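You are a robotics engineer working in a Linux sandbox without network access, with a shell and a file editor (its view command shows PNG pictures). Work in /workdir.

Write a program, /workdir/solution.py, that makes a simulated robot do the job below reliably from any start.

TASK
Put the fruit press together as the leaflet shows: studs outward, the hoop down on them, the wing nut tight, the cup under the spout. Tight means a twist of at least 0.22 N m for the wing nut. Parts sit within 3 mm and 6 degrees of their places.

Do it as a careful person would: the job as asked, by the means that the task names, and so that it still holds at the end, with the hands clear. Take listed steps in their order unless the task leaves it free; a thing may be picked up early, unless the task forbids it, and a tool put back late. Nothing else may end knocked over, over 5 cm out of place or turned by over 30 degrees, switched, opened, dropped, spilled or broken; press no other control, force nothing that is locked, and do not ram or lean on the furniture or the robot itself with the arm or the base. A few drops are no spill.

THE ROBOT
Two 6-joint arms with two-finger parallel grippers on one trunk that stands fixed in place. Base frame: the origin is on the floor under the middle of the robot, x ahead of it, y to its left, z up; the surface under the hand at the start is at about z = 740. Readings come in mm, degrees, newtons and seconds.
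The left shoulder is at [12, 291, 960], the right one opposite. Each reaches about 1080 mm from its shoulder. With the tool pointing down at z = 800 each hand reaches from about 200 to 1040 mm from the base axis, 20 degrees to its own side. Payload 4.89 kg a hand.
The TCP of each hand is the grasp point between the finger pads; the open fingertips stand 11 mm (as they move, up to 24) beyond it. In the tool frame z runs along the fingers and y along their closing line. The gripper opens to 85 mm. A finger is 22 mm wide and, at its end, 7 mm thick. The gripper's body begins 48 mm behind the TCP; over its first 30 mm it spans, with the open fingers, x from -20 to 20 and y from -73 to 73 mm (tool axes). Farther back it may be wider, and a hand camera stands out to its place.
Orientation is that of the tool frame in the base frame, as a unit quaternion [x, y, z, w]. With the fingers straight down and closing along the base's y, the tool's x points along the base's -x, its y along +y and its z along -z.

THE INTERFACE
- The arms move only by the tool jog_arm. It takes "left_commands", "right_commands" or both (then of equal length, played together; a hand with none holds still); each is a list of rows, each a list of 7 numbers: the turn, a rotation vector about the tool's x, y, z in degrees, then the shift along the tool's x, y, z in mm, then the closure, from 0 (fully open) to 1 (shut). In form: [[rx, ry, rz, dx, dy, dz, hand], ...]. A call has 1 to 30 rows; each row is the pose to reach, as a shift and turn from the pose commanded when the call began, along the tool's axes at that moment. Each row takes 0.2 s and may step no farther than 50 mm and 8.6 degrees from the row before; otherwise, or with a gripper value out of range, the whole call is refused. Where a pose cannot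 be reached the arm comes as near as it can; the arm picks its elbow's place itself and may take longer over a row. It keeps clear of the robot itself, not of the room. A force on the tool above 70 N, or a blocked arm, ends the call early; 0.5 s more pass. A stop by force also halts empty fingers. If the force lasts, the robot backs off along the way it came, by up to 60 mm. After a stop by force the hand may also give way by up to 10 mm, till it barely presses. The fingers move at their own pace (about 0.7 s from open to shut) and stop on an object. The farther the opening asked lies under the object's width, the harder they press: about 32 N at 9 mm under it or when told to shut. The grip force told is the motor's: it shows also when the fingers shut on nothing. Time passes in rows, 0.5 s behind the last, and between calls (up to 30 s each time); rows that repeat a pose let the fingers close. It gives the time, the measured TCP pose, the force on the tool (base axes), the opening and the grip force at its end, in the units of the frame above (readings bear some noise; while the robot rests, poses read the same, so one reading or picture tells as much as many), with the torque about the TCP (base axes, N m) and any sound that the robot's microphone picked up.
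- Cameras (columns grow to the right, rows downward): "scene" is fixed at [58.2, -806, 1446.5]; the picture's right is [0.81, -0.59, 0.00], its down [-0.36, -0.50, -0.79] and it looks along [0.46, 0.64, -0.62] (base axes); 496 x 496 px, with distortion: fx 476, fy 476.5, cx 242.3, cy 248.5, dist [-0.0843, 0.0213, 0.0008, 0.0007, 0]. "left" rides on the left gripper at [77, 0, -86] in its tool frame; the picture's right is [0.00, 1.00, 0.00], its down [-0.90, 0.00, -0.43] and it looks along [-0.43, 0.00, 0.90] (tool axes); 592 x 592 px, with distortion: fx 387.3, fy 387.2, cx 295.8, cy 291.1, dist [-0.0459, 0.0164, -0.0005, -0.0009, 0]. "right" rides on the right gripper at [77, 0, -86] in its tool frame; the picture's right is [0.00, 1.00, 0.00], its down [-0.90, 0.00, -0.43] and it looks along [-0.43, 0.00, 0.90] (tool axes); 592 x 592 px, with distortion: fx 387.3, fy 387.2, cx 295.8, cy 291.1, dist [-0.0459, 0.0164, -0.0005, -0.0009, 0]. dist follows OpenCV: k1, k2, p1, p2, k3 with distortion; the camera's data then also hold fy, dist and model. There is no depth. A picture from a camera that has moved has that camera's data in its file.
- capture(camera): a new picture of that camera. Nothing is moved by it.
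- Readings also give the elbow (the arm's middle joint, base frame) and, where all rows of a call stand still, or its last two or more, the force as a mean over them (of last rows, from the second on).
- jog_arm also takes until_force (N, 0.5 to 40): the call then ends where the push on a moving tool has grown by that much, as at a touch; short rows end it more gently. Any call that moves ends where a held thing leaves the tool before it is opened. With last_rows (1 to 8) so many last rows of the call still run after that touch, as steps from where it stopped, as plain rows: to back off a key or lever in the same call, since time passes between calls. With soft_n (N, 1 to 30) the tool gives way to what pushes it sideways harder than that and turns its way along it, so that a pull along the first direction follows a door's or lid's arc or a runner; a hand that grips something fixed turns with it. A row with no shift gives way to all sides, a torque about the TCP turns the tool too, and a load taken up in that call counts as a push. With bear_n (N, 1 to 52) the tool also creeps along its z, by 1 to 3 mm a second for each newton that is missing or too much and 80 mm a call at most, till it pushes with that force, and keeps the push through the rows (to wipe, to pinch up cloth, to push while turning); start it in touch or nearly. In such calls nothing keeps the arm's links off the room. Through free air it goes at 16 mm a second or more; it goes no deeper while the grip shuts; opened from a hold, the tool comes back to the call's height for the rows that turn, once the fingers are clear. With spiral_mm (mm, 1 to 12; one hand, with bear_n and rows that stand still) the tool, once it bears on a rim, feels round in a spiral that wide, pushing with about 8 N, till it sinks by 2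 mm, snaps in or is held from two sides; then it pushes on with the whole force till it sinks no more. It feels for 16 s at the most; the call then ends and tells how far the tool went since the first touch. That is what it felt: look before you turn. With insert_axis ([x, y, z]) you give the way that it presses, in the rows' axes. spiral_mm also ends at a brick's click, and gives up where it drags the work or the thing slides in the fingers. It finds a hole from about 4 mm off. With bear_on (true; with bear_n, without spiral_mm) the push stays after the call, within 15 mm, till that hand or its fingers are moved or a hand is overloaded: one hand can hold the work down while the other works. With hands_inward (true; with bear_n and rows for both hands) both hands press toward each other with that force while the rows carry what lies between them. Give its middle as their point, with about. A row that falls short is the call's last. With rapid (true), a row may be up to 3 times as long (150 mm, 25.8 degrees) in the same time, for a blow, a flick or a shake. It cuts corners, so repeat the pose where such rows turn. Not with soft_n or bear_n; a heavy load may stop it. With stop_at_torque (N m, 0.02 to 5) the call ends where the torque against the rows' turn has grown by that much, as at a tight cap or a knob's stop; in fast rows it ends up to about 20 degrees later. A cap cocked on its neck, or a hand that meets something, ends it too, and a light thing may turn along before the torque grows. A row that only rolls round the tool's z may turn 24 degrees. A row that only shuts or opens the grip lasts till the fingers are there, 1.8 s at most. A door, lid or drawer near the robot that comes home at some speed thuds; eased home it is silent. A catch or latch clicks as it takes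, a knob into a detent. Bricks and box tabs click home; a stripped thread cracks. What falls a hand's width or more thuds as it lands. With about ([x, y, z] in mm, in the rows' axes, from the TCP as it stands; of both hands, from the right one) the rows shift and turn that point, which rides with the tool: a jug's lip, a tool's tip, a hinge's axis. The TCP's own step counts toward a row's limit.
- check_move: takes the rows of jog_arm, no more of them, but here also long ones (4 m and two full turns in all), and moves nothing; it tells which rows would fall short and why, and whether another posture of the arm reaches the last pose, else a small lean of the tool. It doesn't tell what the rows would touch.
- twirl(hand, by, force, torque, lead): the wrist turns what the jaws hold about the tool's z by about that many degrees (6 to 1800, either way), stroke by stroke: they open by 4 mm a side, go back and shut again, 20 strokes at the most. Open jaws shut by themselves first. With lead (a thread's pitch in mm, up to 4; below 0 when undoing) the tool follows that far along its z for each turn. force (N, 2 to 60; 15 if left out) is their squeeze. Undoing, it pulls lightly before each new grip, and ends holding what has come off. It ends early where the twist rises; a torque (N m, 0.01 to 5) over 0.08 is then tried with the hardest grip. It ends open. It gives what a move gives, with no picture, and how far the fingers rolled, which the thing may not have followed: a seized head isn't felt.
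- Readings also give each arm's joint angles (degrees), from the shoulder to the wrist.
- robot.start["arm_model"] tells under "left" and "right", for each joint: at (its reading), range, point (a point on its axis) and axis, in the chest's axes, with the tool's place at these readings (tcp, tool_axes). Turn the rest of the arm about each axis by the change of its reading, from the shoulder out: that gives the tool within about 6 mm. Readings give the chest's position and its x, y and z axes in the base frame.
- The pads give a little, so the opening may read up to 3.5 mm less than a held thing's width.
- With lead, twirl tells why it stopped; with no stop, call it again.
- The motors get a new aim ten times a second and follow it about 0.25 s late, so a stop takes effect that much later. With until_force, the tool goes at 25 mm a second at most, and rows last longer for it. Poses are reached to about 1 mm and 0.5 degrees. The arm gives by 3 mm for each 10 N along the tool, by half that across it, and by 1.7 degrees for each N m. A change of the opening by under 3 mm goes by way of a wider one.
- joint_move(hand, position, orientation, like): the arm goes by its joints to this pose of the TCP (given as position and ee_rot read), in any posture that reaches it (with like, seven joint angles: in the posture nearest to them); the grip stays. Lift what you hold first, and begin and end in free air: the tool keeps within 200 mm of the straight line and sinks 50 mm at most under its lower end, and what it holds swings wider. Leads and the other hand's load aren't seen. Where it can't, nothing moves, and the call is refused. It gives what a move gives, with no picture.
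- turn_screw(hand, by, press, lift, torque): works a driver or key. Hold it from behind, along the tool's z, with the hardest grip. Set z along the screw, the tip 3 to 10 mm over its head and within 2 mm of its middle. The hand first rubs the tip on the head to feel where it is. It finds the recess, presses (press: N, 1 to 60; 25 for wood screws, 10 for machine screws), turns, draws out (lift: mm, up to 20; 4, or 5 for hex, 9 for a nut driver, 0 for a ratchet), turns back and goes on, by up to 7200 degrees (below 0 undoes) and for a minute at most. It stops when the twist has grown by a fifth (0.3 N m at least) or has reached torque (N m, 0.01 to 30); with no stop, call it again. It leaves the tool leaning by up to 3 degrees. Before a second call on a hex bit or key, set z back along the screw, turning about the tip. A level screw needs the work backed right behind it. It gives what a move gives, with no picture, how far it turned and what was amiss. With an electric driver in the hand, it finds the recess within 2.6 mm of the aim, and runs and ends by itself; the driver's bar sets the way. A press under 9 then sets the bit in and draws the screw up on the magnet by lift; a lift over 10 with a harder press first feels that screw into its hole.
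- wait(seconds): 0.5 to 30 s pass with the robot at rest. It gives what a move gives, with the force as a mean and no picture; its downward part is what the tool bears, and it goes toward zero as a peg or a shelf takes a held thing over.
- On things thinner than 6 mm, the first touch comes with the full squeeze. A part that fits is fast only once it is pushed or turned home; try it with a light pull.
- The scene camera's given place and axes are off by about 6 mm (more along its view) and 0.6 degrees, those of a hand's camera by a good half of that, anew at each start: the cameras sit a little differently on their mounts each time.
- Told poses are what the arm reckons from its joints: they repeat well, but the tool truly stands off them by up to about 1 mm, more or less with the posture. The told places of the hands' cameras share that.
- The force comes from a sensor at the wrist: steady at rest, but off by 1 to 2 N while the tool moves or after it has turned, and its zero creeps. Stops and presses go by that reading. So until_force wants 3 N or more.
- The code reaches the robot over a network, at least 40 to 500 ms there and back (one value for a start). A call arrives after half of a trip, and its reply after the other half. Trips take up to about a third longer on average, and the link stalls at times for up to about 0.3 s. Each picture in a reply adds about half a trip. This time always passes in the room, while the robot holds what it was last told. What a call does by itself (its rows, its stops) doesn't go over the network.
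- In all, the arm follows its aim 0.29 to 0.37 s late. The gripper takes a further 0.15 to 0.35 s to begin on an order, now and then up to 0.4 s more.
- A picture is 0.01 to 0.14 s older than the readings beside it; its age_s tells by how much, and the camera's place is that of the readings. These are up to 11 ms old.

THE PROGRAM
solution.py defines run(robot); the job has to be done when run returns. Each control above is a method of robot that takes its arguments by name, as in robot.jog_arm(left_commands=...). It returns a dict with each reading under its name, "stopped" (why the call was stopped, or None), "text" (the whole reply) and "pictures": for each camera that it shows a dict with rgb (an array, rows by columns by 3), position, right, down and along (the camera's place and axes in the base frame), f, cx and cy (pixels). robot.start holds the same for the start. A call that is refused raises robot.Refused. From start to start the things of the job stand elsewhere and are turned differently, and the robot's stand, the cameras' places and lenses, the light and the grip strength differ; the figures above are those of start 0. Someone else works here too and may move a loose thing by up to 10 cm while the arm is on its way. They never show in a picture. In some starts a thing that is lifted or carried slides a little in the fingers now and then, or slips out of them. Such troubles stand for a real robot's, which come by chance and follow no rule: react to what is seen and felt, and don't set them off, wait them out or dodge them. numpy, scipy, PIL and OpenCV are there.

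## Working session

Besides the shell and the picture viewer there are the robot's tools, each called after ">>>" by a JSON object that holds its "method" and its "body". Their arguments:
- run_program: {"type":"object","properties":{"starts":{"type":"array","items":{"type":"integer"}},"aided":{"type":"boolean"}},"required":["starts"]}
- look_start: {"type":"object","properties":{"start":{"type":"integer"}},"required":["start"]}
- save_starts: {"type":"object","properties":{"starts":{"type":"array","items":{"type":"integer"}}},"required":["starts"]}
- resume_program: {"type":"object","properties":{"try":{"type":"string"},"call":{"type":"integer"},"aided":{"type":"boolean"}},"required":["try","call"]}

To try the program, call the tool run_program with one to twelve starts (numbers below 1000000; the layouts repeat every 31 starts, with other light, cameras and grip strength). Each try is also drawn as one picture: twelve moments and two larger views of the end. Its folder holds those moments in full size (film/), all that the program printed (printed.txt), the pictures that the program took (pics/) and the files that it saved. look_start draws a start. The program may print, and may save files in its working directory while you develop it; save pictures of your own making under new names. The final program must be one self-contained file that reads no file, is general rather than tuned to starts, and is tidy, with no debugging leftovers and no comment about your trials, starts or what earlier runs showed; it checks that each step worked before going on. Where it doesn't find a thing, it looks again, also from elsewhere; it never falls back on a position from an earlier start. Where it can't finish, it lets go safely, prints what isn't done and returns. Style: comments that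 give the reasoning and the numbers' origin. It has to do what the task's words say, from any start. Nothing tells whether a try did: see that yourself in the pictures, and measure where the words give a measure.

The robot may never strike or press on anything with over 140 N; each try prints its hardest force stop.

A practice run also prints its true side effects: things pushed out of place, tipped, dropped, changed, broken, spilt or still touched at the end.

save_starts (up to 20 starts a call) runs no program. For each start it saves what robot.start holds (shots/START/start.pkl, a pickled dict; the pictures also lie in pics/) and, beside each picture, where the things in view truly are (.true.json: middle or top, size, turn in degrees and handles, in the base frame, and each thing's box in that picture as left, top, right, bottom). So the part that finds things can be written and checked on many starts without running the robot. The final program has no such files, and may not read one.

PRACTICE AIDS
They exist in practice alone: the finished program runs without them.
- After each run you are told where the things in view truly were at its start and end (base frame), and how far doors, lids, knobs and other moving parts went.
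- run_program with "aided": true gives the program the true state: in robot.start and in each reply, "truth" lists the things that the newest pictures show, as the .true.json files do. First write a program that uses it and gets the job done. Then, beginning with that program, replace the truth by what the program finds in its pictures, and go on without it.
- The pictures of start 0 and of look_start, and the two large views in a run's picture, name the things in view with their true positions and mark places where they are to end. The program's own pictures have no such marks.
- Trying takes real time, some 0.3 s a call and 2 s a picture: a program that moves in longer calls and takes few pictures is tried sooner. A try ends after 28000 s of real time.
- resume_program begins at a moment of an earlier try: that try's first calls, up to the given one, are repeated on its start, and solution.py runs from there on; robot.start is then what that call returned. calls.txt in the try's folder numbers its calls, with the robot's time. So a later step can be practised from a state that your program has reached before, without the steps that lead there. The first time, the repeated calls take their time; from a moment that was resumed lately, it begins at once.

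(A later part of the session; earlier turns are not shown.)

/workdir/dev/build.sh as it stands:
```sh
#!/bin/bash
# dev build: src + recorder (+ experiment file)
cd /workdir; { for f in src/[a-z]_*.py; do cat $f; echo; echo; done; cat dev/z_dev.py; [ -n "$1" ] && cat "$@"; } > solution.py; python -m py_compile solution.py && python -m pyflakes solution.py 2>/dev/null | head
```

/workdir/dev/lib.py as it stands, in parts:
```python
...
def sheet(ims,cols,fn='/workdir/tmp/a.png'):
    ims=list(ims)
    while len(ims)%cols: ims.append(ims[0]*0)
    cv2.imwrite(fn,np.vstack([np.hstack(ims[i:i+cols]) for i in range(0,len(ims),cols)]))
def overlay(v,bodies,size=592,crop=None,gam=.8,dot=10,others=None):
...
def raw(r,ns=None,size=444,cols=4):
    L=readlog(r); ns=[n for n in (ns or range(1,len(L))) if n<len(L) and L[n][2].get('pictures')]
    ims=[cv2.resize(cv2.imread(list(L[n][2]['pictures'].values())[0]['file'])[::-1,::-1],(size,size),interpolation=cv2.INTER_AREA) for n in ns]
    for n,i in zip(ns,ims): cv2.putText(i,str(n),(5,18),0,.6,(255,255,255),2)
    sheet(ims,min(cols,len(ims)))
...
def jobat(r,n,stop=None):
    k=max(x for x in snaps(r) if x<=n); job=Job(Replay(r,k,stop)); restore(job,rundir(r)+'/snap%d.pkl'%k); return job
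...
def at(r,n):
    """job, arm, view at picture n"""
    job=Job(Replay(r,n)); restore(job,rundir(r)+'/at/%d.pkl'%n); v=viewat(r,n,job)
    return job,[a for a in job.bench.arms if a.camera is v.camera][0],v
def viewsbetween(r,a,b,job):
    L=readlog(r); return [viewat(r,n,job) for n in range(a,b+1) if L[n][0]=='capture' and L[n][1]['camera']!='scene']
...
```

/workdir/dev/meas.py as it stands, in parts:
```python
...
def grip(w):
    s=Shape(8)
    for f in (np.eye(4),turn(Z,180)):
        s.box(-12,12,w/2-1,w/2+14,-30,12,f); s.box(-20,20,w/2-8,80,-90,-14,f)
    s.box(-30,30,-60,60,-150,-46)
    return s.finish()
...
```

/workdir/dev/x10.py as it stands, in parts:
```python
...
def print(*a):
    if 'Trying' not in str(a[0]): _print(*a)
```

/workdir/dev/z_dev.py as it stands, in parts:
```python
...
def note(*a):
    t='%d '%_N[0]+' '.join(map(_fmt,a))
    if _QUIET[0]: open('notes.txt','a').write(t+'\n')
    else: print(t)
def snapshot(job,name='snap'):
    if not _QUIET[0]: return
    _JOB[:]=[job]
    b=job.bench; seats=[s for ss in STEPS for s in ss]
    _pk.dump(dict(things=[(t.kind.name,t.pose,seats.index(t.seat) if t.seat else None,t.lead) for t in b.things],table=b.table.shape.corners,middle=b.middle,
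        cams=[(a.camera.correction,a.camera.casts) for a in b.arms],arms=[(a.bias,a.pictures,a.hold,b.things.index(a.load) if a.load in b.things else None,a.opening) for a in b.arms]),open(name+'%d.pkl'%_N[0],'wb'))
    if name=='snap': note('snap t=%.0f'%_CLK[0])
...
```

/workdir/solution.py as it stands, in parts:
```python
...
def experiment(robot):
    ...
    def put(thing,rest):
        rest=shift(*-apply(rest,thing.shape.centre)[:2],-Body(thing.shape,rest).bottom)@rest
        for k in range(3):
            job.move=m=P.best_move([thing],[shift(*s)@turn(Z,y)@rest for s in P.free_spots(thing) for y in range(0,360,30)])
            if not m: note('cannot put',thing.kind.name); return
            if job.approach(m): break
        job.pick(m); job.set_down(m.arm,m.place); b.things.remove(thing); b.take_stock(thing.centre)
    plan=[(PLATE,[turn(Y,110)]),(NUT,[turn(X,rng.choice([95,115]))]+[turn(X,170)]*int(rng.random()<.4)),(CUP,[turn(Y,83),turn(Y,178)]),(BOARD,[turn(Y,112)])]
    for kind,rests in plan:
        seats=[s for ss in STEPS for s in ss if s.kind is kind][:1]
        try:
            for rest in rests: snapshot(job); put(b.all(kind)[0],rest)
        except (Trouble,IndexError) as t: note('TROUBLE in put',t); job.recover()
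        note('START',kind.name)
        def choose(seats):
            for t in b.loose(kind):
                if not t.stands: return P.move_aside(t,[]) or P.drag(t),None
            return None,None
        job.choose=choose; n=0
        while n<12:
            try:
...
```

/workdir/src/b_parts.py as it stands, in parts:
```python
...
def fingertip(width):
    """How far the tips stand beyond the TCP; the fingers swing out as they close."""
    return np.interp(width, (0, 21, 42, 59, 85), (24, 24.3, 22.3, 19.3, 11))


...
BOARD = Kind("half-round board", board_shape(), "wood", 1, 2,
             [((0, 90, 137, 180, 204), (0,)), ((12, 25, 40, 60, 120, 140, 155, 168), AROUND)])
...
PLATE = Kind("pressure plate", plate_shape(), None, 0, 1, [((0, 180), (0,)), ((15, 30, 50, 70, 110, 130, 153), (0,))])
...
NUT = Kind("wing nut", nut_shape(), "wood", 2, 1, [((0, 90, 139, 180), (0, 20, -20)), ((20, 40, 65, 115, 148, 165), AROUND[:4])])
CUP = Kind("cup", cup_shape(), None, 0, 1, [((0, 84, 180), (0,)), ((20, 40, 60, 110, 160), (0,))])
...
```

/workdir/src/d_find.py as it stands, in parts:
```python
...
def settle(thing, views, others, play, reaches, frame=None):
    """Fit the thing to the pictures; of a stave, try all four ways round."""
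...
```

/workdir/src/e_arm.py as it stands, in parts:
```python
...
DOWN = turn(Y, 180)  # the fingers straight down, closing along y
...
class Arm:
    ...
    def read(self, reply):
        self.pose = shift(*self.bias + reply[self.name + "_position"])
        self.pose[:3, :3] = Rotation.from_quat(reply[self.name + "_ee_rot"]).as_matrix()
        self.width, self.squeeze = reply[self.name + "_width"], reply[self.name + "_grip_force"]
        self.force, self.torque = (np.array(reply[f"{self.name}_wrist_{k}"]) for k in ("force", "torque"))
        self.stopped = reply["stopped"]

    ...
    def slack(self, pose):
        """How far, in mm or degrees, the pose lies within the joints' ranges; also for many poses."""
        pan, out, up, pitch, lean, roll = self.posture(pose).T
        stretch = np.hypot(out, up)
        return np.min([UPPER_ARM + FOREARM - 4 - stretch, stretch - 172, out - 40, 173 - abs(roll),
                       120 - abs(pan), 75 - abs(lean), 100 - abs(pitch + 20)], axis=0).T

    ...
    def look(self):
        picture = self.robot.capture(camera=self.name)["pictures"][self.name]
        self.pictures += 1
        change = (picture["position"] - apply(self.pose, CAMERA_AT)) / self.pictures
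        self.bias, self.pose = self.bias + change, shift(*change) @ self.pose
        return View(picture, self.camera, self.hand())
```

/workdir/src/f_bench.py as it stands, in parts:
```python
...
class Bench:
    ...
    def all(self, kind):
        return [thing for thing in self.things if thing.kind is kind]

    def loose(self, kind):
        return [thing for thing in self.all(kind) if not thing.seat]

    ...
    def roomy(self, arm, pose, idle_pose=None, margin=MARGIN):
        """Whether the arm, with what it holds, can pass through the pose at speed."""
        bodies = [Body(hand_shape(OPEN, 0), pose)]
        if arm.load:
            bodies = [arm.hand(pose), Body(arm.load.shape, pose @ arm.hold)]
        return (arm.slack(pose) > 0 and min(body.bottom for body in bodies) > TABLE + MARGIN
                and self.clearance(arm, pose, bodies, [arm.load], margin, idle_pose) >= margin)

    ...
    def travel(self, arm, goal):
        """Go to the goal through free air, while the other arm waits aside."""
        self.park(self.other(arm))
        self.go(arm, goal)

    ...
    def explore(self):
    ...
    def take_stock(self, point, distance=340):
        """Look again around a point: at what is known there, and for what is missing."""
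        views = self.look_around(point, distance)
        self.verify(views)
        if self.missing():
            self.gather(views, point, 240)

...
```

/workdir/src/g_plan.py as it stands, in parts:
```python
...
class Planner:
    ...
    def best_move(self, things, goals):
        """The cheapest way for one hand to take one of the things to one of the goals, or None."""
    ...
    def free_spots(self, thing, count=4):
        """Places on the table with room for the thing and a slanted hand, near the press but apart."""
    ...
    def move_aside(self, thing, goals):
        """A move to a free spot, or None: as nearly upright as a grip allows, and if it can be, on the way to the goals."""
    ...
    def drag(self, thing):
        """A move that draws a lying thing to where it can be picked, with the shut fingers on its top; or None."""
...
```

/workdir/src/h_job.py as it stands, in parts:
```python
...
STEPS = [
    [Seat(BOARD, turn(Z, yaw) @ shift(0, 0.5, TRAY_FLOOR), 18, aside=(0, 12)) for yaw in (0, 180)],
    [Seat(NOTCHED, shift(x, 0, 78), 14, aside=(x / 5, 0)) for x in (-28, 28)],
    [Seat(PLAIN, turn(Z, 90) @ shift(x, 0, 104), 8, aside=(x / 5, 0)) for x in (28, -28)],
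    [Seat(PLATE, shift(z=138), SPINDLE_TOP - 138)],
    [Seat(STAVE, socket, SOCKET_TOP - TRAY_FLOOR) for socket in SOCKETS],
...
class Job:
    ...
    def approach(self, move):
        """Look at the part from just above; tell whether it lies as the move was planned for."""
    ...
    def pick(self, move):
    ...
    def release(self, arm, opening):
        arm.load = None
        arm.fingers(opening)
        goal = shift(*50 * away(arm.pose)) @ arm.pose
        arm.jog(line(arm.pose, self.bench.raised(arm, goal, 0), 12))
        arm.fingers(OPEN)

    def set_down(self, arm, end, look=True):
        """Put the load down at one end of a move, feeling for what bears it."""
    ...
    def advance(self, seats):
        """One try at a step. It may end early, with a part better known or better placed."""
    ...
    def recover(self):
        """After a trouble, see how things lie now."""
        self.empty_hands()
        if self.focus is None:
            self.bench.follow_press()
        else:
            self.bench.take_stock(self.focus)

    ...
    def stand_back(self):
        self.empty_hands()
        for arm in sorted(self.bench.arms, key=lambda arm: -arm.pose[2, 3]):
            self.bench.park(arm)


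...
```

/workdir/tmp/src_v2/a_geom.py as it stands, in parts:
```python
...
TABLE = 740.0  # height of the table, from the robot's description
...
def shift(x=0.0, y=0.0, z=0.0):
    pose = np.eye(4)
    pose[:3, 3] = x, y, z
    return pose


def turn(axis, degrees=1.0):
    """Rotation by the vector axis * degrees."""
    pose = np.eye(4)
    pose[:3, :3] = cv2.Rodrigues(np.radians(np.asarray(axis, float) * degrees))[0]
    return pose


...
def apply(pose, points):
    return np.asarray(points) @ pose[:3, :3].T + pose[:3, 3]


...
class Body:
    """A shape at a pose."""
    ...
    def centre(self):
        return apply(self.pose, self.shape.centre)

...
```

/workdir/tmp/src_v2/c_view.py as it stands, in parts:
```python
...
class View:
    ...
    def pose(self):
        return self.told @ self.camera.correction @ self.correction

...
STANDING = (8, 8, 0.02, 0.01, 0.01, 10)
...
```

```bash
cd /workdir && cat > dev/x11.py <<'E'
# practice only: lay parts upside down, then let the program set them upright again
def experiment(robot):
    job=Job(robot); b=job.bench; P=job.planner; b.explore(); snapshot(job)
    rng=np.random.default_rng(int(abs(b.middle[0])*1000))
    def put(thing,rest):
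        rest=shift(*-apply(rest,thing.shape.centre)[:2],-Body(thing.shape,rest).bottom)@rest
        for k in range(3):
            job.move=m=P.best_move([thing],[shift(*s)@turn(Z,y)@rest for s in P.free_spots(thing) for y in range(0,360,30)])
            if not m: note('cannot put',thing.kind.name); return tip(thing)
            if job.approach(m): break
        job.pick(m); job.set_down(m.arm,m.place); b.things.remove(thing); b.take_stock(thing.centre)
    def tip(thing):
        for k in range(3):
            job.move=m=P.best_move([thing],[thing.pose])
            if not m: return
            if job.approach(m): break
        job.pick(m); arm=m.arm
        opts=[shift(*s)@shift(z=h)@turn(Z,y)@turn(Y,p)@turn(Z,r)@DOWN for h in (50,70,90,110,130) for s in P.free_spots(thing) for y in range(-60,61,30) for p in (-85,-95,-105) for r in (0,170)]
        opts=[o for o in opts if arm.slack(o)>2 and b.roomy(arm,o)]
        o=min(opts,key=lambda o:(o@arm.hold)[2,2]+o[2,3]/400)
        b.travel(arm,o); job.focus=thing.centre; note('  tip',o[2,3]-TABLE,thing.pose[2,:3]); job.release(arm,85); b.things.remove(thing); b.take_stock(np.r_[thing.centre[:2],TABLE+20])
    plan=[(NUT,[turn(X,rng.choice([95,115]))]+[turn(X,170)]*int(rng.random()<.6)),(CUP,[turn(Y,83),turn(Y,178)]),(BOARD,[turn(Y,112)]),(PLATE,[turn(Y,110)]*3)]
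    for kind,rests in plan:
        seats=[s for ss in STEPS for s in ss if s.kind is kind][:1]
        try:
            for rest in rests:
                snapshot(job); t=b.all(kind)[0]; job.focus=t.centre
                if t.pose[2,2]>-.5: put(t,rest)
        except (Trouble,IndexError,ValueError) as t: note('TROUBLE in put',t); job.recover()
        note('START',kind.name,[t.pose[2,:3].round(2) for t in b.all(kind)])
        def choose(seats):
            for t in b.loose(kind):
                if not t.stands: return P.move_aside(t,[]) or P.drag(t),None
            return None,None
        job.choose=choose; n=0
        while n<14:
            try:
                snapshot(job)
                if sum(t.stands for t in b.loose(kind))==kind.count:
                    b.take_stock(job.focus,260)
                    if sum(t.stands for t in b.loose(kind))==kind.count: note('UPRIGHT',kind.name); break
                n+=2*(job.advance(seats) or .5)
            except Trouble as t: note('TROUBLE',t); job.recover(); n+=1
    job.stand_back()
_lf=Job.lay_flat
def _lf2(s,arm):
    z=arm.pose[2,3]; _lf(s,arm); note('  layflat',arm.pose[2,3]-z,arm.stopped,arm.force); arm.look()
Job.lay_flat=_lf2
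E
dev/build.sh dev/x11.py
```

```text
(no output)
```

>>> {"method": "run_program", "body": {"starts": [1103,1118,1120,1125,1121], "aided": true}}

```text
start 1103: the program ran to its end; ended at 140 s after 52 calls; force stops 0; side effects: none; picture: runs/033_start1103/film.png
truly, at the start (base frame, mm): press base middle [520.0, 194.0, 825.0], turned -90.0 degrees; basket stave middle [279.0, 587.0, 789.0], turned -30.0 degrees; basket stave middle [329.0, 705.0, 789.0], turned 116.0 degrees; basket stave middle [362.0, 346.0, 789.0], turned -150.0 degrees; basket stave middle [308.0, 360.0, 789.0], turned 156.0 degrees; basket stave middle [479.0, 703.0, 789.0], turned 137.0 degrees; basket stave middle [588.0, 663.0, 789.0], turned 90.0 degrees; basket stave middle [633.0, 399.0, 789.0], turned -107.0 degrees; basket stave middle [491.0, 413.0, 789.0], turned 128.0 degrees; basket stave middle [447.0, 482.0, 789.0], turned 106.0 degrees; iron hoop middle [676.0, 529.0, 748.0], turned 179.0 degrees; half round board middle [339.0, -133.0, 754.0], turned -102.0 degrees; notched block middle [618.0, -7.0, 757.0], turned -78.0 degrees; plain block middle [525.0, -96.0, 757.0], turned 179.0 degrees; half round board middle [461.0, -117.0, 754.0], turned 87.0 degrees; notched block middle [486.0, -317.0, 757.0], turned 95.0 degrees
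truly, at the end (base frame, mm): press base middle [520.0, 194.0, 825.0], turned -90.0 degrees; basket stave middle [359.0, 760.0, 789.0], turned 9.0 degrees; basket stave middle [362.0, 346.0, 789.0], turned -150.0 degrees; basket stave middle [308.0, 360.0, 789.0], turned 156.0 degrees; basket stave middle [588.0, 663.0, 789.0], turned 90.0 degrees; half round board middle [339.0, -133.0, 754.0], turned -102.0 degrees; notched block middle [618.0, -7.0, 757.0], turned -78.0 degrees; plain block middle [525.0, -96.0, 757.0], turned 179.0 degrees; half round board middle [461.0, -117.0, 754.0], turned 87.0 degrees; notched block middle [486.0, -317.0, 757.0], turned 95.0 degrees; plain block middle [627.0, -127.0, 757.0], turned -145.0 degrees; pressure plate middle [332.0, 267.0, 749.0], turned -87.0 degrees; juice cup middle [326.0, 23.0, 757.0], turned -64.0 degrees; wing nut middle [497.0, 574.0, 755.0], turned 31.0 degrees
llow(poses)
    ~~~~~~~~~~^^^^^^^
  File "solution.py", line 1136, in follow
    raise Trouble(f"the {self.name} arm stopped short: {self.stopped}")
<run_path>.Trouble: the left arm stopped short: stopped in row 7 (left hand): the held thing left the tool; the commanded pose is now the measured one

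start 1118: the program ran to its end; ended at 1247 s after 569 calls; force stops 0; side effects: none; picture: runs/033_start1118/film.png
truly, at the start (base frame, mm): press base middle [613.0, -26.0, 825.0], turned -94.0 degrees; basket stave middle [437.0, 459.0, 789.0], turned -7.0 degrees; basket stave middle [498.0, 331.0, 789.0], turned -46.0 degrees; basket stave middle [320.0, 223.0, 789.0], turned 87.0 degrees; basket stave middle [564.0, 430.0, 789.0], turned 18.0 degrees; basket stave middle [369.0, -162.0, 789.0], turned -8.0 degrees; basket stave middle [509.0, 441.0, 789.0], turned -98.0 degrees; basket stave middle [464.0, 418.0, 789.0], turned 155.0 degrees; basket stave middle [340.0, 167.0, 789.0], turned -162.0 degrees; basket stave middle [515.0, 238.0, 789.0], turned 129.0 degrees; basket stave middle [513.0, 190.0, 789.0], turned 151.0 degrees; iron hoop middle [645.0, 261.0, 748.0], turned -176.0 degrees; half round board middle [388.0, -380.0, 754.0], turned -90.0 degrees; notched block middle [689.0, -261.0, 757.0], turned -135.0 degrees; plain block middle [612.0, -409.0, 757.0], turned 100.0 degrees; half round board middle [479.0, -480.0, 754.0], turned 78.0 degrees
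truly, at the end (base frame, mm): press base middle [613.0, -26.0, 825.0], turned -94.0 degrees; basket stave middle [498.0, 331.0, 789.0], turned -46.0 degrees; basket stave middle [320.0, 223.0, 789.0], turned 87.0 degrees; basket stave middle [564.0, 430.0, 789.0], turned 18.0 degrees; basket stave middle [369.0, -162.0, 789.0], turned -8.0 degrees; basket stave middle [509.0, 441.0, 789.0], turned -98.0 degrees; basket stave middle [340.0, 167.0, 789.0], turned -162.0 degrees; basket stave middle [515.0, 238.0, 789.0], turned 129.0 degrees; basket stave middle [513.0, 190.0, 789.0], turned 151.0 degrees; iron hoop middle [645.0, 261.0, 748.0], turned -176.0 degrees; half round board middle [388.0, -380.0, 754.0], turned -90.0 degrees; notched block middle [689.0, -261.0, 757.0], turned -135.0 degrees; plain block middle [612.0, -409.0, 757.0], turned 100.0 degrees; half round board middle [729.0, -514.0, 754.0], turned -71.0 degrees; notched block middle [723.0, -398.0, 757.0], turned -12.0 degrees; plain block middle [575.0, -500.0, 757.0], turned -151.0 degrees
llow(poses)
    ~~~~~~~~~~^^^^^^^
  File "solution.py", line 1136, in follow
    raise Trouble(f"the {self.name} arm stopped short: {self.stopped}")
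<run_path>.Trouble: the left arm stopped short: stopped in row 9 (left hand): the held thing left the tool; the commanded pose is now the measured one

start 1120: the program ran to its end; ended at 941 s after 434 calls; force stops 0; side effects: none; picture: runs/033_start1120/film.png
truly, at the start (base frame, mm): press base middle [789.0, 20.0, 825.0], turned -87.0 degrees; basket stave middle [619.0, 196.0, 789.0], turned 80.0 degrees; basket stave middle [528.0, 390.0, 789.0], turned -57.0 degrees; basket stave middle [561.0, 552.0, 789.0], turned 129.0 degrees; basket stave middle [881.0, 216.0, 789.0], turned -44.0 degrees; basket stave middle [834.0, 504.0, 789.0], turned -158.0 degrees; basket stave middle [629.0, 553.0, 789.0], turned -92.0 degrees; basket stave middle [712.0, 519.0, 789.0], turned -26.0 degrees; basket stave middle [538.0, 257.0, 789.0], turned 17.0 degrees; basket stave middle [781.0, 521.0, 789.0], turned -101.0 degrees; basket stave middle [696.0, 226.0, 789.0], turned 95.0 degrees; iron hoop middle [814.0, 365.0, 748.0], turned -88.0 degrees; half round board middle [566.0, -213.0, 754.0], turned 83.0 degrees; notched block middle [839.0, -202.0, 757.0], turned -65.0 degrees; plain block middle [885.0, -341.0, 757.0], turned 162.0 degrees; half round board middle [696.0, -267.0, 754.0], turned -67.0 degrees
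truly, at the end (base frame, mm): press base middle [789.0, 20.0, 825.0], turned -87.0 degrees; basket stave middle [619.0, 196.0, 789.0], turned 80.0 degrees; basket stave middle [528.0, 390.0, 789.0], turned -57.0 degrees; basket stave middle [561.0, 552.0, 789.0], turned 129.0 degrees; basket stave middle [881.0, 216.0, 789.0], turned -44.0 degrees; basket stave middle [834.0, 504.0, 789.0], turned -158.0 degrees; basket stave middle [629.0, 553.0, 789.0], turned -92.0 degrees; basket stave middle [712.0, 519.0, 789.0], turned -26.0 degrees; basket stave middle [538.0, 257.0, 789.0], turned 17.0 degrees; basket stave middle [781.0, 521.0, 789.0], turned -101.0 degrees; basket stave middle [696.0, 226.0, 789.0], turned 95.0 degrees; iron hoop middle [814.0, 365.0, 748.0], turned -88.0 degrees; half round board middle [566.0, -213.0, 754.0], turned 83.0 degrees; notched block middle [839.0, -202.0, 757.0], turned -65.0 degrees; plain block middle [885.0, -341.0, 757.0], turned 162.0 degrees; half round board middle [696.0, -267.0, 754.0], turned -67.0 degrees

start 1125: the program ran to its end; ended at 734 s after 301 calls; force stops 0; side effects: none; picture: runs/033_start1125/film.png
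truly, at the start (base frame, mm): press base middle [580.0, 49.0, 825.0], turned -90.0 degrees; basket stave middle [493.0, 568.0, 789.0], turned 49.0 degrees; basket stave middle [522.0, 256.0, 789.0], turned -103.0 degrees; basket stave middle [547.0, 418.0, 789.0], turned 147.0 degrees; basket stave middle [397.0, 297.0, 799.0], turned -89.0 degrees; basket stave middle [333.0, 265.0, 789.0], turned 70.0 degrees; basket stave middle [426.0, 361.0, 799.0], turned 93.0 degrees; basket stave middle [623.0, 245.0, 789.0], turned -162.0 degrees; basket stave middle [699.0, 251.0, 789.0], turned -74.0 degrees; basket stave middle [335.0, 403.0, 789.0], turned -28.0 degrees; basket stave middle [338.0, 321.0, 789.0], turned 162.0 degrees; iron hoop middle [750.0, 419.0, 748.0], turned -108.0 degrees; half round board middle [375.0, -213.0, 754.0], turned -90.0 degrees; notched block middle [686.0, -214.0, 757.0], turned 174.0 degrees; plain block middle [498.0, -413.0, 757.0], turned 22.0 degrees; half round board middle [463.0, -236.0, 754.0], turned -87.0 degrees
truly, at the end (base frame, mm): press base middle [580.0, 49.0, 825.0], turned -90.0 degrees; basket stave middle [493.0, 568.0, 789.0], turned 49.0 degrees; basket stave middle [522.0, 256.0, 789.0], turned -103.0 degrees; basket stave middle [547.0, 418.0, 789.0], turned 147.0 degrees; basket stave middle [397.0, 297.0, 799.0], turned -89.0 degrees; basket stave middle [426.0, 361.0, 799.0], turned 93.0 degrees; basket stave middle [623.0, 245.0, 789.0], turned -162.0 degrees; basket stave middle [699.0, 251.0, 789.0], turned -74.0 degrees; basket stave middle [335.0, 403.0, 789.0], turned -28.0 degrees; basket stave middle [338.0, 321.0, 789.0], turned 162.0 degrees; iron hoop middle [750.0, 419.0, 748.0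], turned -108.0 degrees; half round board middle [375.0, -213.0, 754.0], turned -90.0 degrees; notched block middle [686.0, -214.0, 757.0], turned 174.0 degrees; plain block middle [498.0, -413.0, 757.0], turned 22.0 degrees; half round board middle [614.0, -504.0, 754.0], turned -90.0 degrees; notched block middle [636.0, -331.0, 757.0], turned -106.0 degrees

start 1121: the program ran to its end; ended at 993 s after 450 calls; force stops 0; side effects: none; picture: runs/033_start1121/film.png
truly, at the start (base frame, mm): press base middle [654.0, -131.0, 825.0], turned -94.0 degrees; basket stave middle [732.0, 90.0, 789.0], turned -22.0 degrees; basket stave middle [637.0, 318.0, 789.0], turned -154.0 degrees; basket stave middle [379.0, 127.0, 789.0], turned 48.0 degrees; basket stave middle [391.0, 273.0, 789.0], turned 77.0 degrees; basket stave middle [388.0, 74.0, 789.0], turned 103.0 degrees; basket stave middle [441.0, 394.0, 789.0], turned 49.0 degrees; basket stave middle [646.0, 130.0, 789.0], turned 46.0 degrees; basket stave middle [488.0, 205.0, 799.0], turned -89.0 degrees; basket stave middle [504.0, 388.0, 789.0], turned -120.0 degrees; basket stave middle [382.0, 197.0, 789.0], turned 5.0 degrees; iron hoop middle [771.0, 296.0, 748.0], turned 85.0 degrees; half round board middle [410.0, -429.0, 754.0], turned -96.0 degrees; notched block middle [458.0, -266.0, 757.0], turned -146.0 degrees; plain block middle [447.0, -594.0, 757.0], turned 96.0 degrees; half round board middle [514.0, -442.0, 754.0], turned -93.0 degrees
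truly, at the end (base frame, mm): press base middle [654.0, -131.0, 825.0], turned -94.0 degrees; basket stave middle [732.0, 90.0, 789.0], turned -22.0 degrees; basket stave middle [637.0, 318.0, 789.0], turned -154.0 degrees; basket stave middle [379.0, 127.0, 789.0], turned 48.0 degrees; basket stave middle [391.0, 273.0, 789.0], turned 77.0 degrees; basket stave middle [388.0, 74.0, 789.0], turned 103.0 degrees; basket stave middle [441.0, 394.0, 789.0], turned 49.0 degrees; basket stave middle [646.0, 130.0, 789.0], turned 46.0 degrees; basket stave middle [488.0, 205.0, 799.0], turned -89.0 degrees; basket stave middle [504.0, 388.0, 789.0], turned -120.0 degrees; basket stave middle [382.0, 197.0, 789.0], turned 5.0 degrees; iron hoop middle [771.0, 296.0, 748.0], turned 85.0 degrees; half round board middle [410.0, -429.0, 754.0], turned -96.0 degrees; notched block middle [458.0, -266.0, 757.0], turned -146.0 degrees; plain block middle [447.0, -594.0, 757.0], turned 96.0 degrees; half round board middle [580.0, -399.0, 754.0], turned 109.0 degrees
```

```bash
cd /workdir; for s in 1103 1118 1120 1125 1121; do echo "== $s"; grep -vE "snap|  width|  load|  press" runs/033_start$s/notes.txt | cut -c1-150 | sed 's/array//g; s/  */ /g' | head -70; done
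```

```text
== 1103
42 gather [] missing []
42 cannot put wing nut
45 pick left wing nut 24.60 tilt 0 [1.1 0.3] 0.66 0.00
50 TROUBLE in put min() iterable argument is empty
52 STOPPED stopped in row 7 (left hand): the held thing left the tool; the commanded pose is now the measured one
52 EXC line 2160, in recover
 self.empty_hands()
 ~~~~~~~~~~~~~~~~^^
 File "solution.py", line 2148, in empty_hands
 self.set_down(arm, self.planner.refuge(arm) or self.move.pick, look=False)
 ~~~~~~~~~~~~~^^^^^^^^^^^^^^^^^^^^^^^^^^^^^^^^^^^^^^^^^^^^^^^^^^^^^^^^^^^^^
 File "solution.py", line 1862, in set_down
 self.bench.travel(arm, shift(z=30) @ end.pose @ inverse(arm.hold))
 ~~~~~~~~~~~~~~~~~^^^^^^^^^^^^^^^^^^^^^^^^^^^^^^^^^^^^^^^^^^^^^^^^^
 File "solution.py", line 1272, in travel
 self.go(arm, goal)
 ~~~~~~~^^^^^^^^^^^
 File "solution.py", line 1263, in go
 arm.follow(poses)
 ~~~~~~~~~~^^^^^^^
 File "solution.py", line 1136, in follow
 raise Trouble(f"the {self.name} arm stopped short: {self.stopped}")
<run_path>.Trouble: the left arm stopped short: stopped in row 7 (left hand): the held thing left the tool; the commanded pose is now the measured one

52 END real 232 cpu 45 clock 140
== 1118
43 gather [] missing []
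46 pick right wing nut 57.40 tilt 45 [-0.1 0] 0.71 0.00
65 gather [('wing nut', ([ 522., -278., 753.]), ([0.3, 0.9, 0. ]), 0.67)] missing []
65 cannot put wing nut
67 pick right wing nut 56 tilt 15 [0.9 -0.2] 0.71 0.00
72 TROUBLE in put min() iterable argument is empty
85 START wing nut [([-0.3, -0.9, 0. ])]
92 studied [521.9 -277.9 752.6] [-3.2 -9.5 -0.1] 0.64 0.00
94 pick right wing nut 56 tilt 1 [0.6 -0.2] 0.67 0.00
99 TROUBLE the fingers missed the wing nut
111 pick right wing nut 56 tilt 1 [0.6 -0.4] 0.68 0.00
116 TROUBLE the fingers missed the wing nut
128 pick right wing nut 56 tilt 1 [0.7 -0.2] 0.68 0.00
133 TROUBLE the fingers missed the wing nut
145 pick right wing nut 56 tilt 1 [0.7 -0.4] 0.68 0.00
150 TROUBLE the fingers missed the wing nut
162 pick right wing nut 56 tilt 2 [1 -0.2] 0.66 0.00
167 TROUBLE the fingers missed the wing nut
179 pick right wing nut 56 tilt 1 [0.5 -0.6] 0.67 0.00
184 TROUBLE the fingers missed the wing nut
196 pick right wing nut 56 tilt 1 [0.9 -0.3] 0.68 0.00
201 TROUBLE the fingers missed the wing nut
213 pick right wing nut 56 tilt 2 [0.5 -0.2] 0.66 0.00
218 TROUBLE the fingers missed the wing nut
230 pick right wing nut 56 tilt 0 [0.9 0.1] 0.68 0.00
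235 TROUBLE the fingers missed the wing nut
247 pick right wing nut 56 tilt 1 [0.8 -0.1] 0.68 0.00
252 TROUBLE the fingers missed the wing nut
264 pick right wing nut 56 tilt 1 [0.7 -0.6] 0.68 0.00
269 TROUBLE the fingers missed the wing nut
281 pick right wing nut 56 tilt 1 [0.5 -0.3] 0.66 0.00
286 TROUBLE the fingers missed the wing nut
298 pick right wing nut 56 tilt 1 [0.9 -0.5] 0.66 0.00
303 TROUBLE the fingers missed the wing nut
316 pick right cup 56 tilt 30 [-0.5 0.7] 0.64 0.00
336 gather [('cup', ([ 441., -255., 767.]), ([-0.1, 1. , 0.1]), 0.73)] missing []
338 pick right cup 55 tilt 42 [1 0.1] 0.56 0.00
358 gather [('cup', ([ 445., -249., 758.]), ([ 0., 0., -1.]), 0.68)] missing []
358 START cup [([ 0., 0., -1.])]
364 studied [445.3 -248.8 758.2] [-0.1 0.4 -10] 0.58 0.00
367 pick right cup 55 tilt 59 [0.2 0.8] 0.51 0.00
372 aside [446.2 -267.2 764] [-1 0 0.1]
373 STOPPED stopped in row 17 (right hand): the held thing left the tool; the commanded pose is now the measured one
373 TROUBLE the right arm stopped short: stopped in row 17 (right hand): the held thing left the tool; the commanded pose is now the measured one
379 gather [('cup', ([ 492., -202., 758.]), ([ 0.1, -0. , -1. ]), 0.69)] missing []
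385 studied [491.6 -201.5 758] [-0.2 0.4 -10] 0.59 0.00
388 pick right cup 55 tilt 58 [0.5 0.7] 0.51 0.00
393 aside [446.2 -267.2 764] [1 0 0.1]
407 studied [446.7 -247.1 766.1] [9.7 2.4 0.5] 0.64 0.00
409 pick right cup 55 tilt 28 [0.8 -0.2] 0.68 0.00
414 aside [446.2 -250 740] [0 0 1]
429 UPRIGHT cup
432 pick right half-round board 61.80 tilt 60 [0.5 0.7] 0.75 0.00
452 gather [('half-round board', ([ 702., -576., 754.]), ([ 0. , -0.4, -0.9]), 0.82)] missing []
452 START half-round board [([-0., 0., 1.]), ([ 0. , -0.4, -0.9])]
459 studied [702 -575.3 753.4] [0 -4.1 -9.1] 0.71 0.00
461 pick right half-round board 61.80 tilt 24 [-0.3 0.3] 0.80 0.00
466 aside [477.3 -575 767.7] [0 0 -1]
481 studied [438.4 -574.3 754.7] [-0.1 0.1 -10] 0.69 0.00
485 pick right half-round board 61.80 tilt 60 [0.2 -0.3] 0.69 0.00
490 aside [751.8 -637.9 802] [-0.9 0 0.4]
497 layflat -22.70 stopped in row 12 (right hand): the held thing left the tool; the commanded pose is now the measured one [-0.5 0.4 -0.7]
507 gone half-round board [715 -603.8 753.8] 0.09
507 gather [('half-round board', ([ 758., -594., 754.]), ([-0. , -0.4, -0.9]), 0.76)] missing []
514 studied [758.6 -594.1 753.3] [0 -4.1 -9.1] 0.69 0.00
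516 pick right half-round board 61.80 tilt 24 [-0.4 0.3] 0.83 0.00
521 aside [477.3 -575 767.7] [0 0 -1]
536 studied [439.2 -574.3 754.7] [-0.1 0.2 -10] 0.70 0.00
539 pick right half-round board 61.80 tilt 60 [-0.5 -0.2] 0.68 0.00
544 aside [751.8 -637.9 802] [-0.9 0 0.4]
== 1120
43 gather [] missing []
45 pick right wing nut 57.40 tilt 45 [-0.1 0.4] 0.66 0.00
64 gather [('wing nut', ([602., -80., 752.]), ([-0.3, 0.9, -0. ]), 0.67)] missing []
64 cannot put wing nut
66 pick right wing nut 56 tilt 14 [-0.2 -0.4] 0.66 0.00
71 TROUBLE in put min() iterable argument is empty
83 START wing nut [([ 0.3, -0.9, -0.1])]
90 studied [602 -78.7 753] [3.1 -9.5 -0.2] 0.66 0.00
94 pick left wing nut 56 tilt 1 [-0.2 -1.1] 0.65 0.00
99 TROUBLE the fingers missed the wing nut
114 pick left wing nut 56 tilt 1 [-0.1 -1.4] 0.67 0.00
119 TROUBLE the fingers missed the wing nut
134 pick left wing nut 56 tilt 2 [-0.4 -1.6] 0.62 0.00
138 STOPPED stopped in row 1 (left hand): the held thing left the tool; the commanded pose is now the measured one
139 TROUBLE the fingers missed the wing nut
154 pick left wing nut 56 tilt 2 [-0.3 -1.5] 0.65 0.00
159 TROUBLE the fingers missed the wing nut
174 pick left wing nut 56 tilt 2 [-0.2 -1] 0.63 0.00
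179 TROUBLE the fingers missed the wing nut
204 gone wing nut [612.2 -87.6 752.8] 0.27
204 gather [('wing nut', ([612., -95., 753.]), ([ 0.3, 0.9, -0. ]), 0.64)] missing []
210 studied [612.4 -95.3 753] [3 9.5 -0.2] 0.65 0.00
212 pick right wing nut 56 tilt 2 [-0.1 -0.2] 0.63 0.00
217 TROUBLE the fingers missed the wing nut
228 pick right wing nut 56 tilt 3 [-0.3 -0.3] 0.57 0.00
233 TROUBLE the fingers missed the wing nut
244 pick right wing nut 56 tilt 3 [-0.1 0.1] 0.60 0.00
249 TROUBLE the fingers missed the wing nut
260 pick right wing nut 56 tilt 3 [0.1 0.1] 0.58 0.00
265 TROUBLE the fingers missed the wing nut
276 pick right wing nut 56 tilt 5 [-0.5 0.1] 0.56 0.00
281 TROUBLE the fingers missed the wing nut
292 pick right wing nut 56 tilt 2 [0.5 -0.3] 0.63 0.00
297 TROUBLE the fingers missed the wing nut
310 pick left cup 56 tilt 30 [0 -1] 0.58 0.00
331 gather [('cup', ([773., 229., 766.]), ([0. , 1. , 0.1]), 0.66)] missing []
331 cannot put cup
333 pick left cup 55 tilt 11 [0.2 0.9] 0.54 0.00
338 TROUBLE in put min() iterable argument is empty
351 START cup [([-1. , -0. , 0.1])]
358 studied [824.5 374 766.1] [-10 0.3 0.9] 0.68 0.00
362 pick left cup 55 tilt 25 [-0.2 -0.9] 0.67 0.00
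367 aside [775.2 225 740] [0 0 1]
383 UPRIGHT cup
386 pick right half-round board 61.80 tilt 60 [-0.2 -0.1] 0.75 0.00
388 TROUBLE in put the right arm stopped short: None
397 START half-round board [([-0., 0., 1.]), ([ 0., -0., 1.])]
404 UPRIGHT half-round board
404 cannot put pressure plate
408 pick left pressure plate 32 tilt 0 [0 -1.3] 0.74 0.00
413 TROUBLE in put min() iterable argument is empty
426 START pressure plate [([0., 0., 1.])]
433 UPRIGHT pressure plate
434 END real 959 cpu 97 clock 940
== 1125
42 gather [] missing []
42 cannot put wing nut
44 pick right wing nut 24.60 tilt 0 [0 0.7] 0.68 0.00
49 TROUBLE in put min() iterable argument is empty
62 START wing nut [([0., 0., 1.])]
68 UPRIGHT wing nut
71 pick right cup 56 tilt 30 [-2.4 0.3] 0.60 0.00
90 gather [('cup', ([ 565., -202., 767.]), ([-0. , 1. , 0.1]), 0.77)] missing []
93 pick right cup 55 tilt 35 [-0.4 -0.4] 0.55 0.00
114 gather [('cup', ([ 571., -204., 758.]), ([ 0., -0., -1.]), 0.69)] missing []
114 START cup [([ 0., -0., -1.])]
120 studied [570.6 -203.9 757.9] [0.3 0.3 -10] 0.63 0.00
124 pick right cup 55 tilt 44 [4.2 1.8] 0.11 0.00
124 TROUBLE the cup is not where it was
130 gather [('cup', ([ 565., -260., 758.]), ([-0. , 0.1, -1. ]), 0.71)] missing []
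136 studied [565.2 -259.5 758.1] [-0.2 0.5 -10] 0.63 0.00
140 pick right cup 55 tilt 43 [1.7 -2.2] 0.42 0.00
145 aside [579.8 -189.1 764] [-1 0 0.1]
160 studied [574 -204.7 766.5] [-10 0.4 0.8] 0.70 0.00
163 pick right cup 56 tilt 56 [-0.3 -0.3] 0.69 0.00
168 aside [571.2 -204 740] [0 0 1]
183 UPRIGHT cup
186 pick right half-round board 61.80 tilt 60 [0.2 0.9] 0.76 0.00
206 gather [] missing [('half-round board', 1)]
206 START half-round board [([-0., 0., 1.])]
206 no move half-round board
244 gather [('half-round board', ([ 375., -215., 754.]), ([-0., -0., 1.]), 0.81), ('half-round board', ([ 605., -503., 772.]), 
250 studied [605.1 -505.3 770.7] [0.7 -10 0.1] 0.78 0.00
252 pick right half-round board 29.40 tilt 45 [-0.3 0.3] 0.80 0.00
257 aside [576.5 -504 740] [0 0 1]
272 UPRIGHT half-round board
272 cannot put pressure plate
276 pick left pressure plate 32 tilt 0 [0.1 0.4] 0.77 0.00
281 TROUBLE in put min() iterable argument is empty
294 START pressure plate [([0., 0., 1.])]
300 UPRIGHT pressure plate
301 END real 1053 cpu 341 clock 734
== 1121
43 gather [] missing []
45 pick right wing nut 57.40 tilt 45 [0.3 0.5] 0.72 0.00
65 gather [('wing nut', ([ 453., -132., 753.]), ([-0.3, 0.9, -0. ]), 0.72)] missing []
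65 cannot put wing nut
67 pick right wing nut 56 tilt 14 [0.2 0] 0.72 0.00
72 TROUBLE in put the fingers missed the wing nut
81 START wing nut [([ 0.3, -0.9, -0. ])]
88 studied [451.6 -134.9 752.4] [3.1 -9.5 -0.2] 0.73 0.00
90 pick right wing nut 56 tilt 1 [0.1 -0.3] 0.71 0.00
95 TROUBLE the fingers missed the wing nut
106 pick right wing nut 56 tilt 1 [-0.2 0.3] 0.72 0.00
111 TROUBLE the fingers missed the wing nut
122 pick right wing nut 56 tilt 1 [-0.1 0.4] 0.72 0.00
127 TROUBLE the fingers missed the wing nut
138 pick right wing nut 56 tilt 1 [-0.1 0] 0.71 0.00
143 TROUBLE the fingers missed the wing nut
154 pick right wing nut 56 tilt 1 [0.4 0.2] 0.72 0.00
159 TROUBLE the fingers missed the wing nut
170 pick right wing nut 56 tilt 1 [-0.1 0.1] 0.71 0.00
175 TROUBLE the fingers missed the wing nut
186 pick right wing nut 56 tilt 1 [0 -0.1] 0.70 0.00
191 TROUBLE the fingers missed the wing nut
202 pick right wing nut 56 tilt 1 [0.1 0] 0.72 0.00
207 TROUBLE the fingers missed the wing nut
218 pick right wing nut 56 tilt 1 [-0.3 -0.1] 0.70 0.00
223 TROUBLE the fingers missed the wing nut
234 pick right wing nut 56 tilt 1 [0.2 0.1] 0.70 0.00
239 TROUBLE the fingers missed the wing nut
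264 pick right wing nut 56 tilt 1 [-0.2 -0.3] 0.71 0.00
269 TROUBLE the fingers missed the wing nut
280 pick right wing nut 56 tilt 1 [0.1 0] 0.71 0.00
285 TROUBLE the fingers missed the wing nut
297 pick right cup 56 tilt 30 [-1.6 0] 0.66 0.00
316 gather [('cup', ([ 649., -402., 767.]), ([-0. , 1. , 0.1]), 0.78)] missing []
319 pick right cup 55 tilt 35 [-0.6 -0.5] 0.58 0.00
340 gather [('cup', ([ 649., -402., 757.]), ([ 0., -0., -1.]), 0.66)] missing []
340 START cup [([ 0., -0., -1.])]
346 studied [648.3 -402.2 757.8] [-0.3 0.5 -10] 0.62 0.00
349 pick right cup 55 tilt 57 [0.3 -0.3] 0.48 0.00
354 aside [781 -352 764] [-1 0 0.1]
369 studied [804.2 -349.1 765.6] [-9.7 2.1 1.2] 0.76 0.00
372 pick right cup 55 tilt 26 [-1.3 0] 0.72 0.00
377 aside [648.2 -402 740] [0 0 1]
391 UPRIGHT cup
391 cannot put half-round board
393 pick right half-round board 29.40 tilt 0 [0.4 0.7] 0.77 0.00
401 tip 110.00 [0.2 -1 0.1]
411 gather [('half-round board', ([ 580., -400., 754.]), ([-0., -0., 1.]), 0.78)] missing []
411 START half-round board [([-0., -0., 1.]), ([-0., -0., 1.])]
418 UPRIGHT half-round board
418 cannot put pressure plate
421 pick right pressure plate 32 tilt 0 [-0.3 0.5] 0.76 0.00
426 TROUBLE in put min() iterable argument is empty
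442 START pressure plate [([ 0., -0., 1.])]
449 UPRIGHT pressure plate
450 END real 1021 cpu 94 clock 993
```

```bash
cd /workdir && for s in 1118 1120 1121; do grep -E "  width" runs/033_start$s/notes.txt | head -8 | tr '\n' ';'; echo; done; cat > tmp/q.py <<'E'
exec(open('dev/lib.py').read())
ims=[]
for r,n in (('033_start1121',90),('033_start1121',67),('033_start1118',94)):
    job,arm,v=at(r,n); nut=job.bench.all(NUT)[0]
    settle(nut,[v],job.bench.things,STANDING,(10,4,3))
    ims.append(overlay(v,[nut],500,crop=(*nut.centre,45),dot=14))
r='033_start1121'; job=jobat(r,90); nut=job.bench.all(NUT)[0]
for v in viewsbetween(r,82,88,job): ims.append(overlay(v,[nut],500,crop=(*nut.centre,45),dot=14))
sheet(ims,3)
m=job.planner.move_aside(nut,[]); print(m.cost,m.grip, m.grip.frame@[0,0,fingertip(56),1], m.place.pose)
E
python tmp/q.py
```

```text
50   width 58.10 57.40;71   width 56.80 56;98   width 48.80 56;115   width 49.30 56;132   width 48.40 56;149   width 48.80 56;166   width 48.80 56;183   width 49.30 56;
49   width 58.10 57.40;70   width 56.90 56;98   width 46.80 56;118   width 46.80 56;138   width 48.00 56;158   width 46.30 56;178   width 47.50 56;216   width 47.50 56;
49   width 58.10 57.40;71   width 48.50 56;94   width 48.50 56;110   width 48.50 56;126   width 48.50 56;142   width 48.50 56;158   width 48.50 56;174   width 48.00 56;
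66.84627835666394 Grip(frame=array([[ -0.  ,   0.95,  -0.33,   4.01],
       [  0.  ,   0.33,   0.95, -11.66],
       [  1.  ,   0.  ,  -0.  ,  23.  ],
       [  0.  ,   0.  ,   0.  ,   1.  ]]), width=56, cost=np.float64(39.35554837862304)) [-2.44  7.09 23.    1.  ] [[   1.      0.      0.    646.04]
 [  -0.      0.81    0.59 -485.52]
 [   0.     -0.59    0.81  747.23]
 [   0.      0.      0.      1.  ]]
```

View /workdir/tmp/a.png

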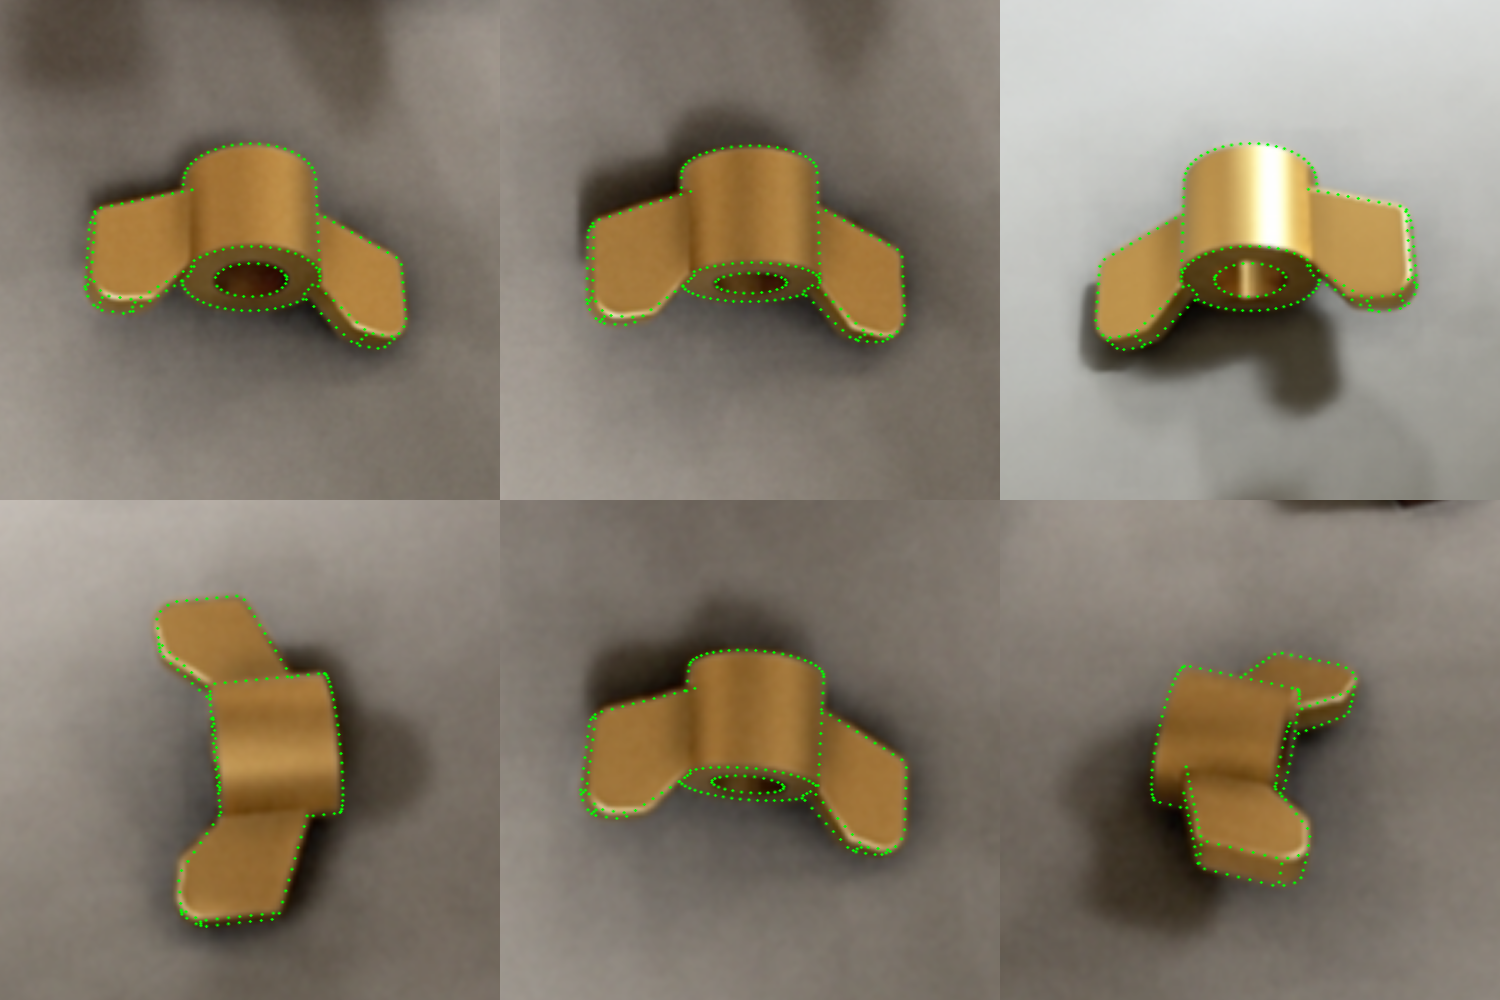

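```bash
cd /workdir && awk '$1>=481' runs/033_start1118/notes.txt | cut -c1-160 | head -32; cat > tmp/q.py <<'E'
exec(open('dev/lib.py').read())
raw('033_start1118',list(range(484,505))+list(range(538,556)),size=370,cols=4)
E
python tmp/q.py
```

```text
481 studied [438.4 -574.3 754.7] [-0.1 0.1 -10] 0.69 0.00
481 snap t=1053
485 pick right half-round board 61.80 tilt 60 [0.2 -0.3] 0.69 0.00
489   width 62.00 61.80
490   aside [751.8 -637.9 802] [-0.9 0 0.4]
494   load [0.4 0.6 0 0.2 0.7 0] 0.89 0.89 
497   layflat -22.70 stopped in row 12 (right hand): the held thing left the tool; the commanded pose is now the measured one [-0.5 0.4 -0.7]
501 snap t=1095
507 gone half-round board [715 -603.8 753.8] 0.09
507 gather [('half-round board', array([ 758., -594.,  754.]), array([-0. , -0.4, -0.9]), 0.76)] missing []
514 studied [758.6 -594.1 753.3] [0 -4.1 -9.1] 0.69 0.00
514 snap t=1125
516 pick right half-round board 61.80 tilt 24 [-0.4 0.3] 0.83 0.00
520   width 62.00 61.80
521   aside [477.3 -575 767.7] [0 0 -1]
524   load [0.8 0.4 -0.7 0 -0.3 0.2] 0.77 0.77 
529 snap t=1157
536 studied [439.2 -574.3 754.7] [-0.1 0.2 -10] 0.70 0.00
536 snap t=1172
539 pick right half-round board 61.80 tilt 60 [-0.5 -0.2] 0.68 0.00
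543   width 62.50 61.80
544   aside [751.8 -637.9 802] [-0.9 0 0.4]
547 STOPPED stopped in row 1 (right hand): the held thing left the tool; the commanded pose is now the measured one
547 TROUBLE the right arm stopped short: stopped in row 1 (right hand): the held thing left the tool; the commanded pose is now the measured one
553 gather [('half-round board', array([ 728., -515.,  754.]), array([-0.,  0.,  1.]), 0.7)] missing []
553 snap t=1208
560 UPRIGHT half-round board
560 snap t=1225
560 cannot put pressure plate
563 pick left pressure plate 32 tilt 0 [1.6 1.4] 0.69 0.00
567   width 31.70 32
568 TROUBLE in put min() iterable argument is empty
```

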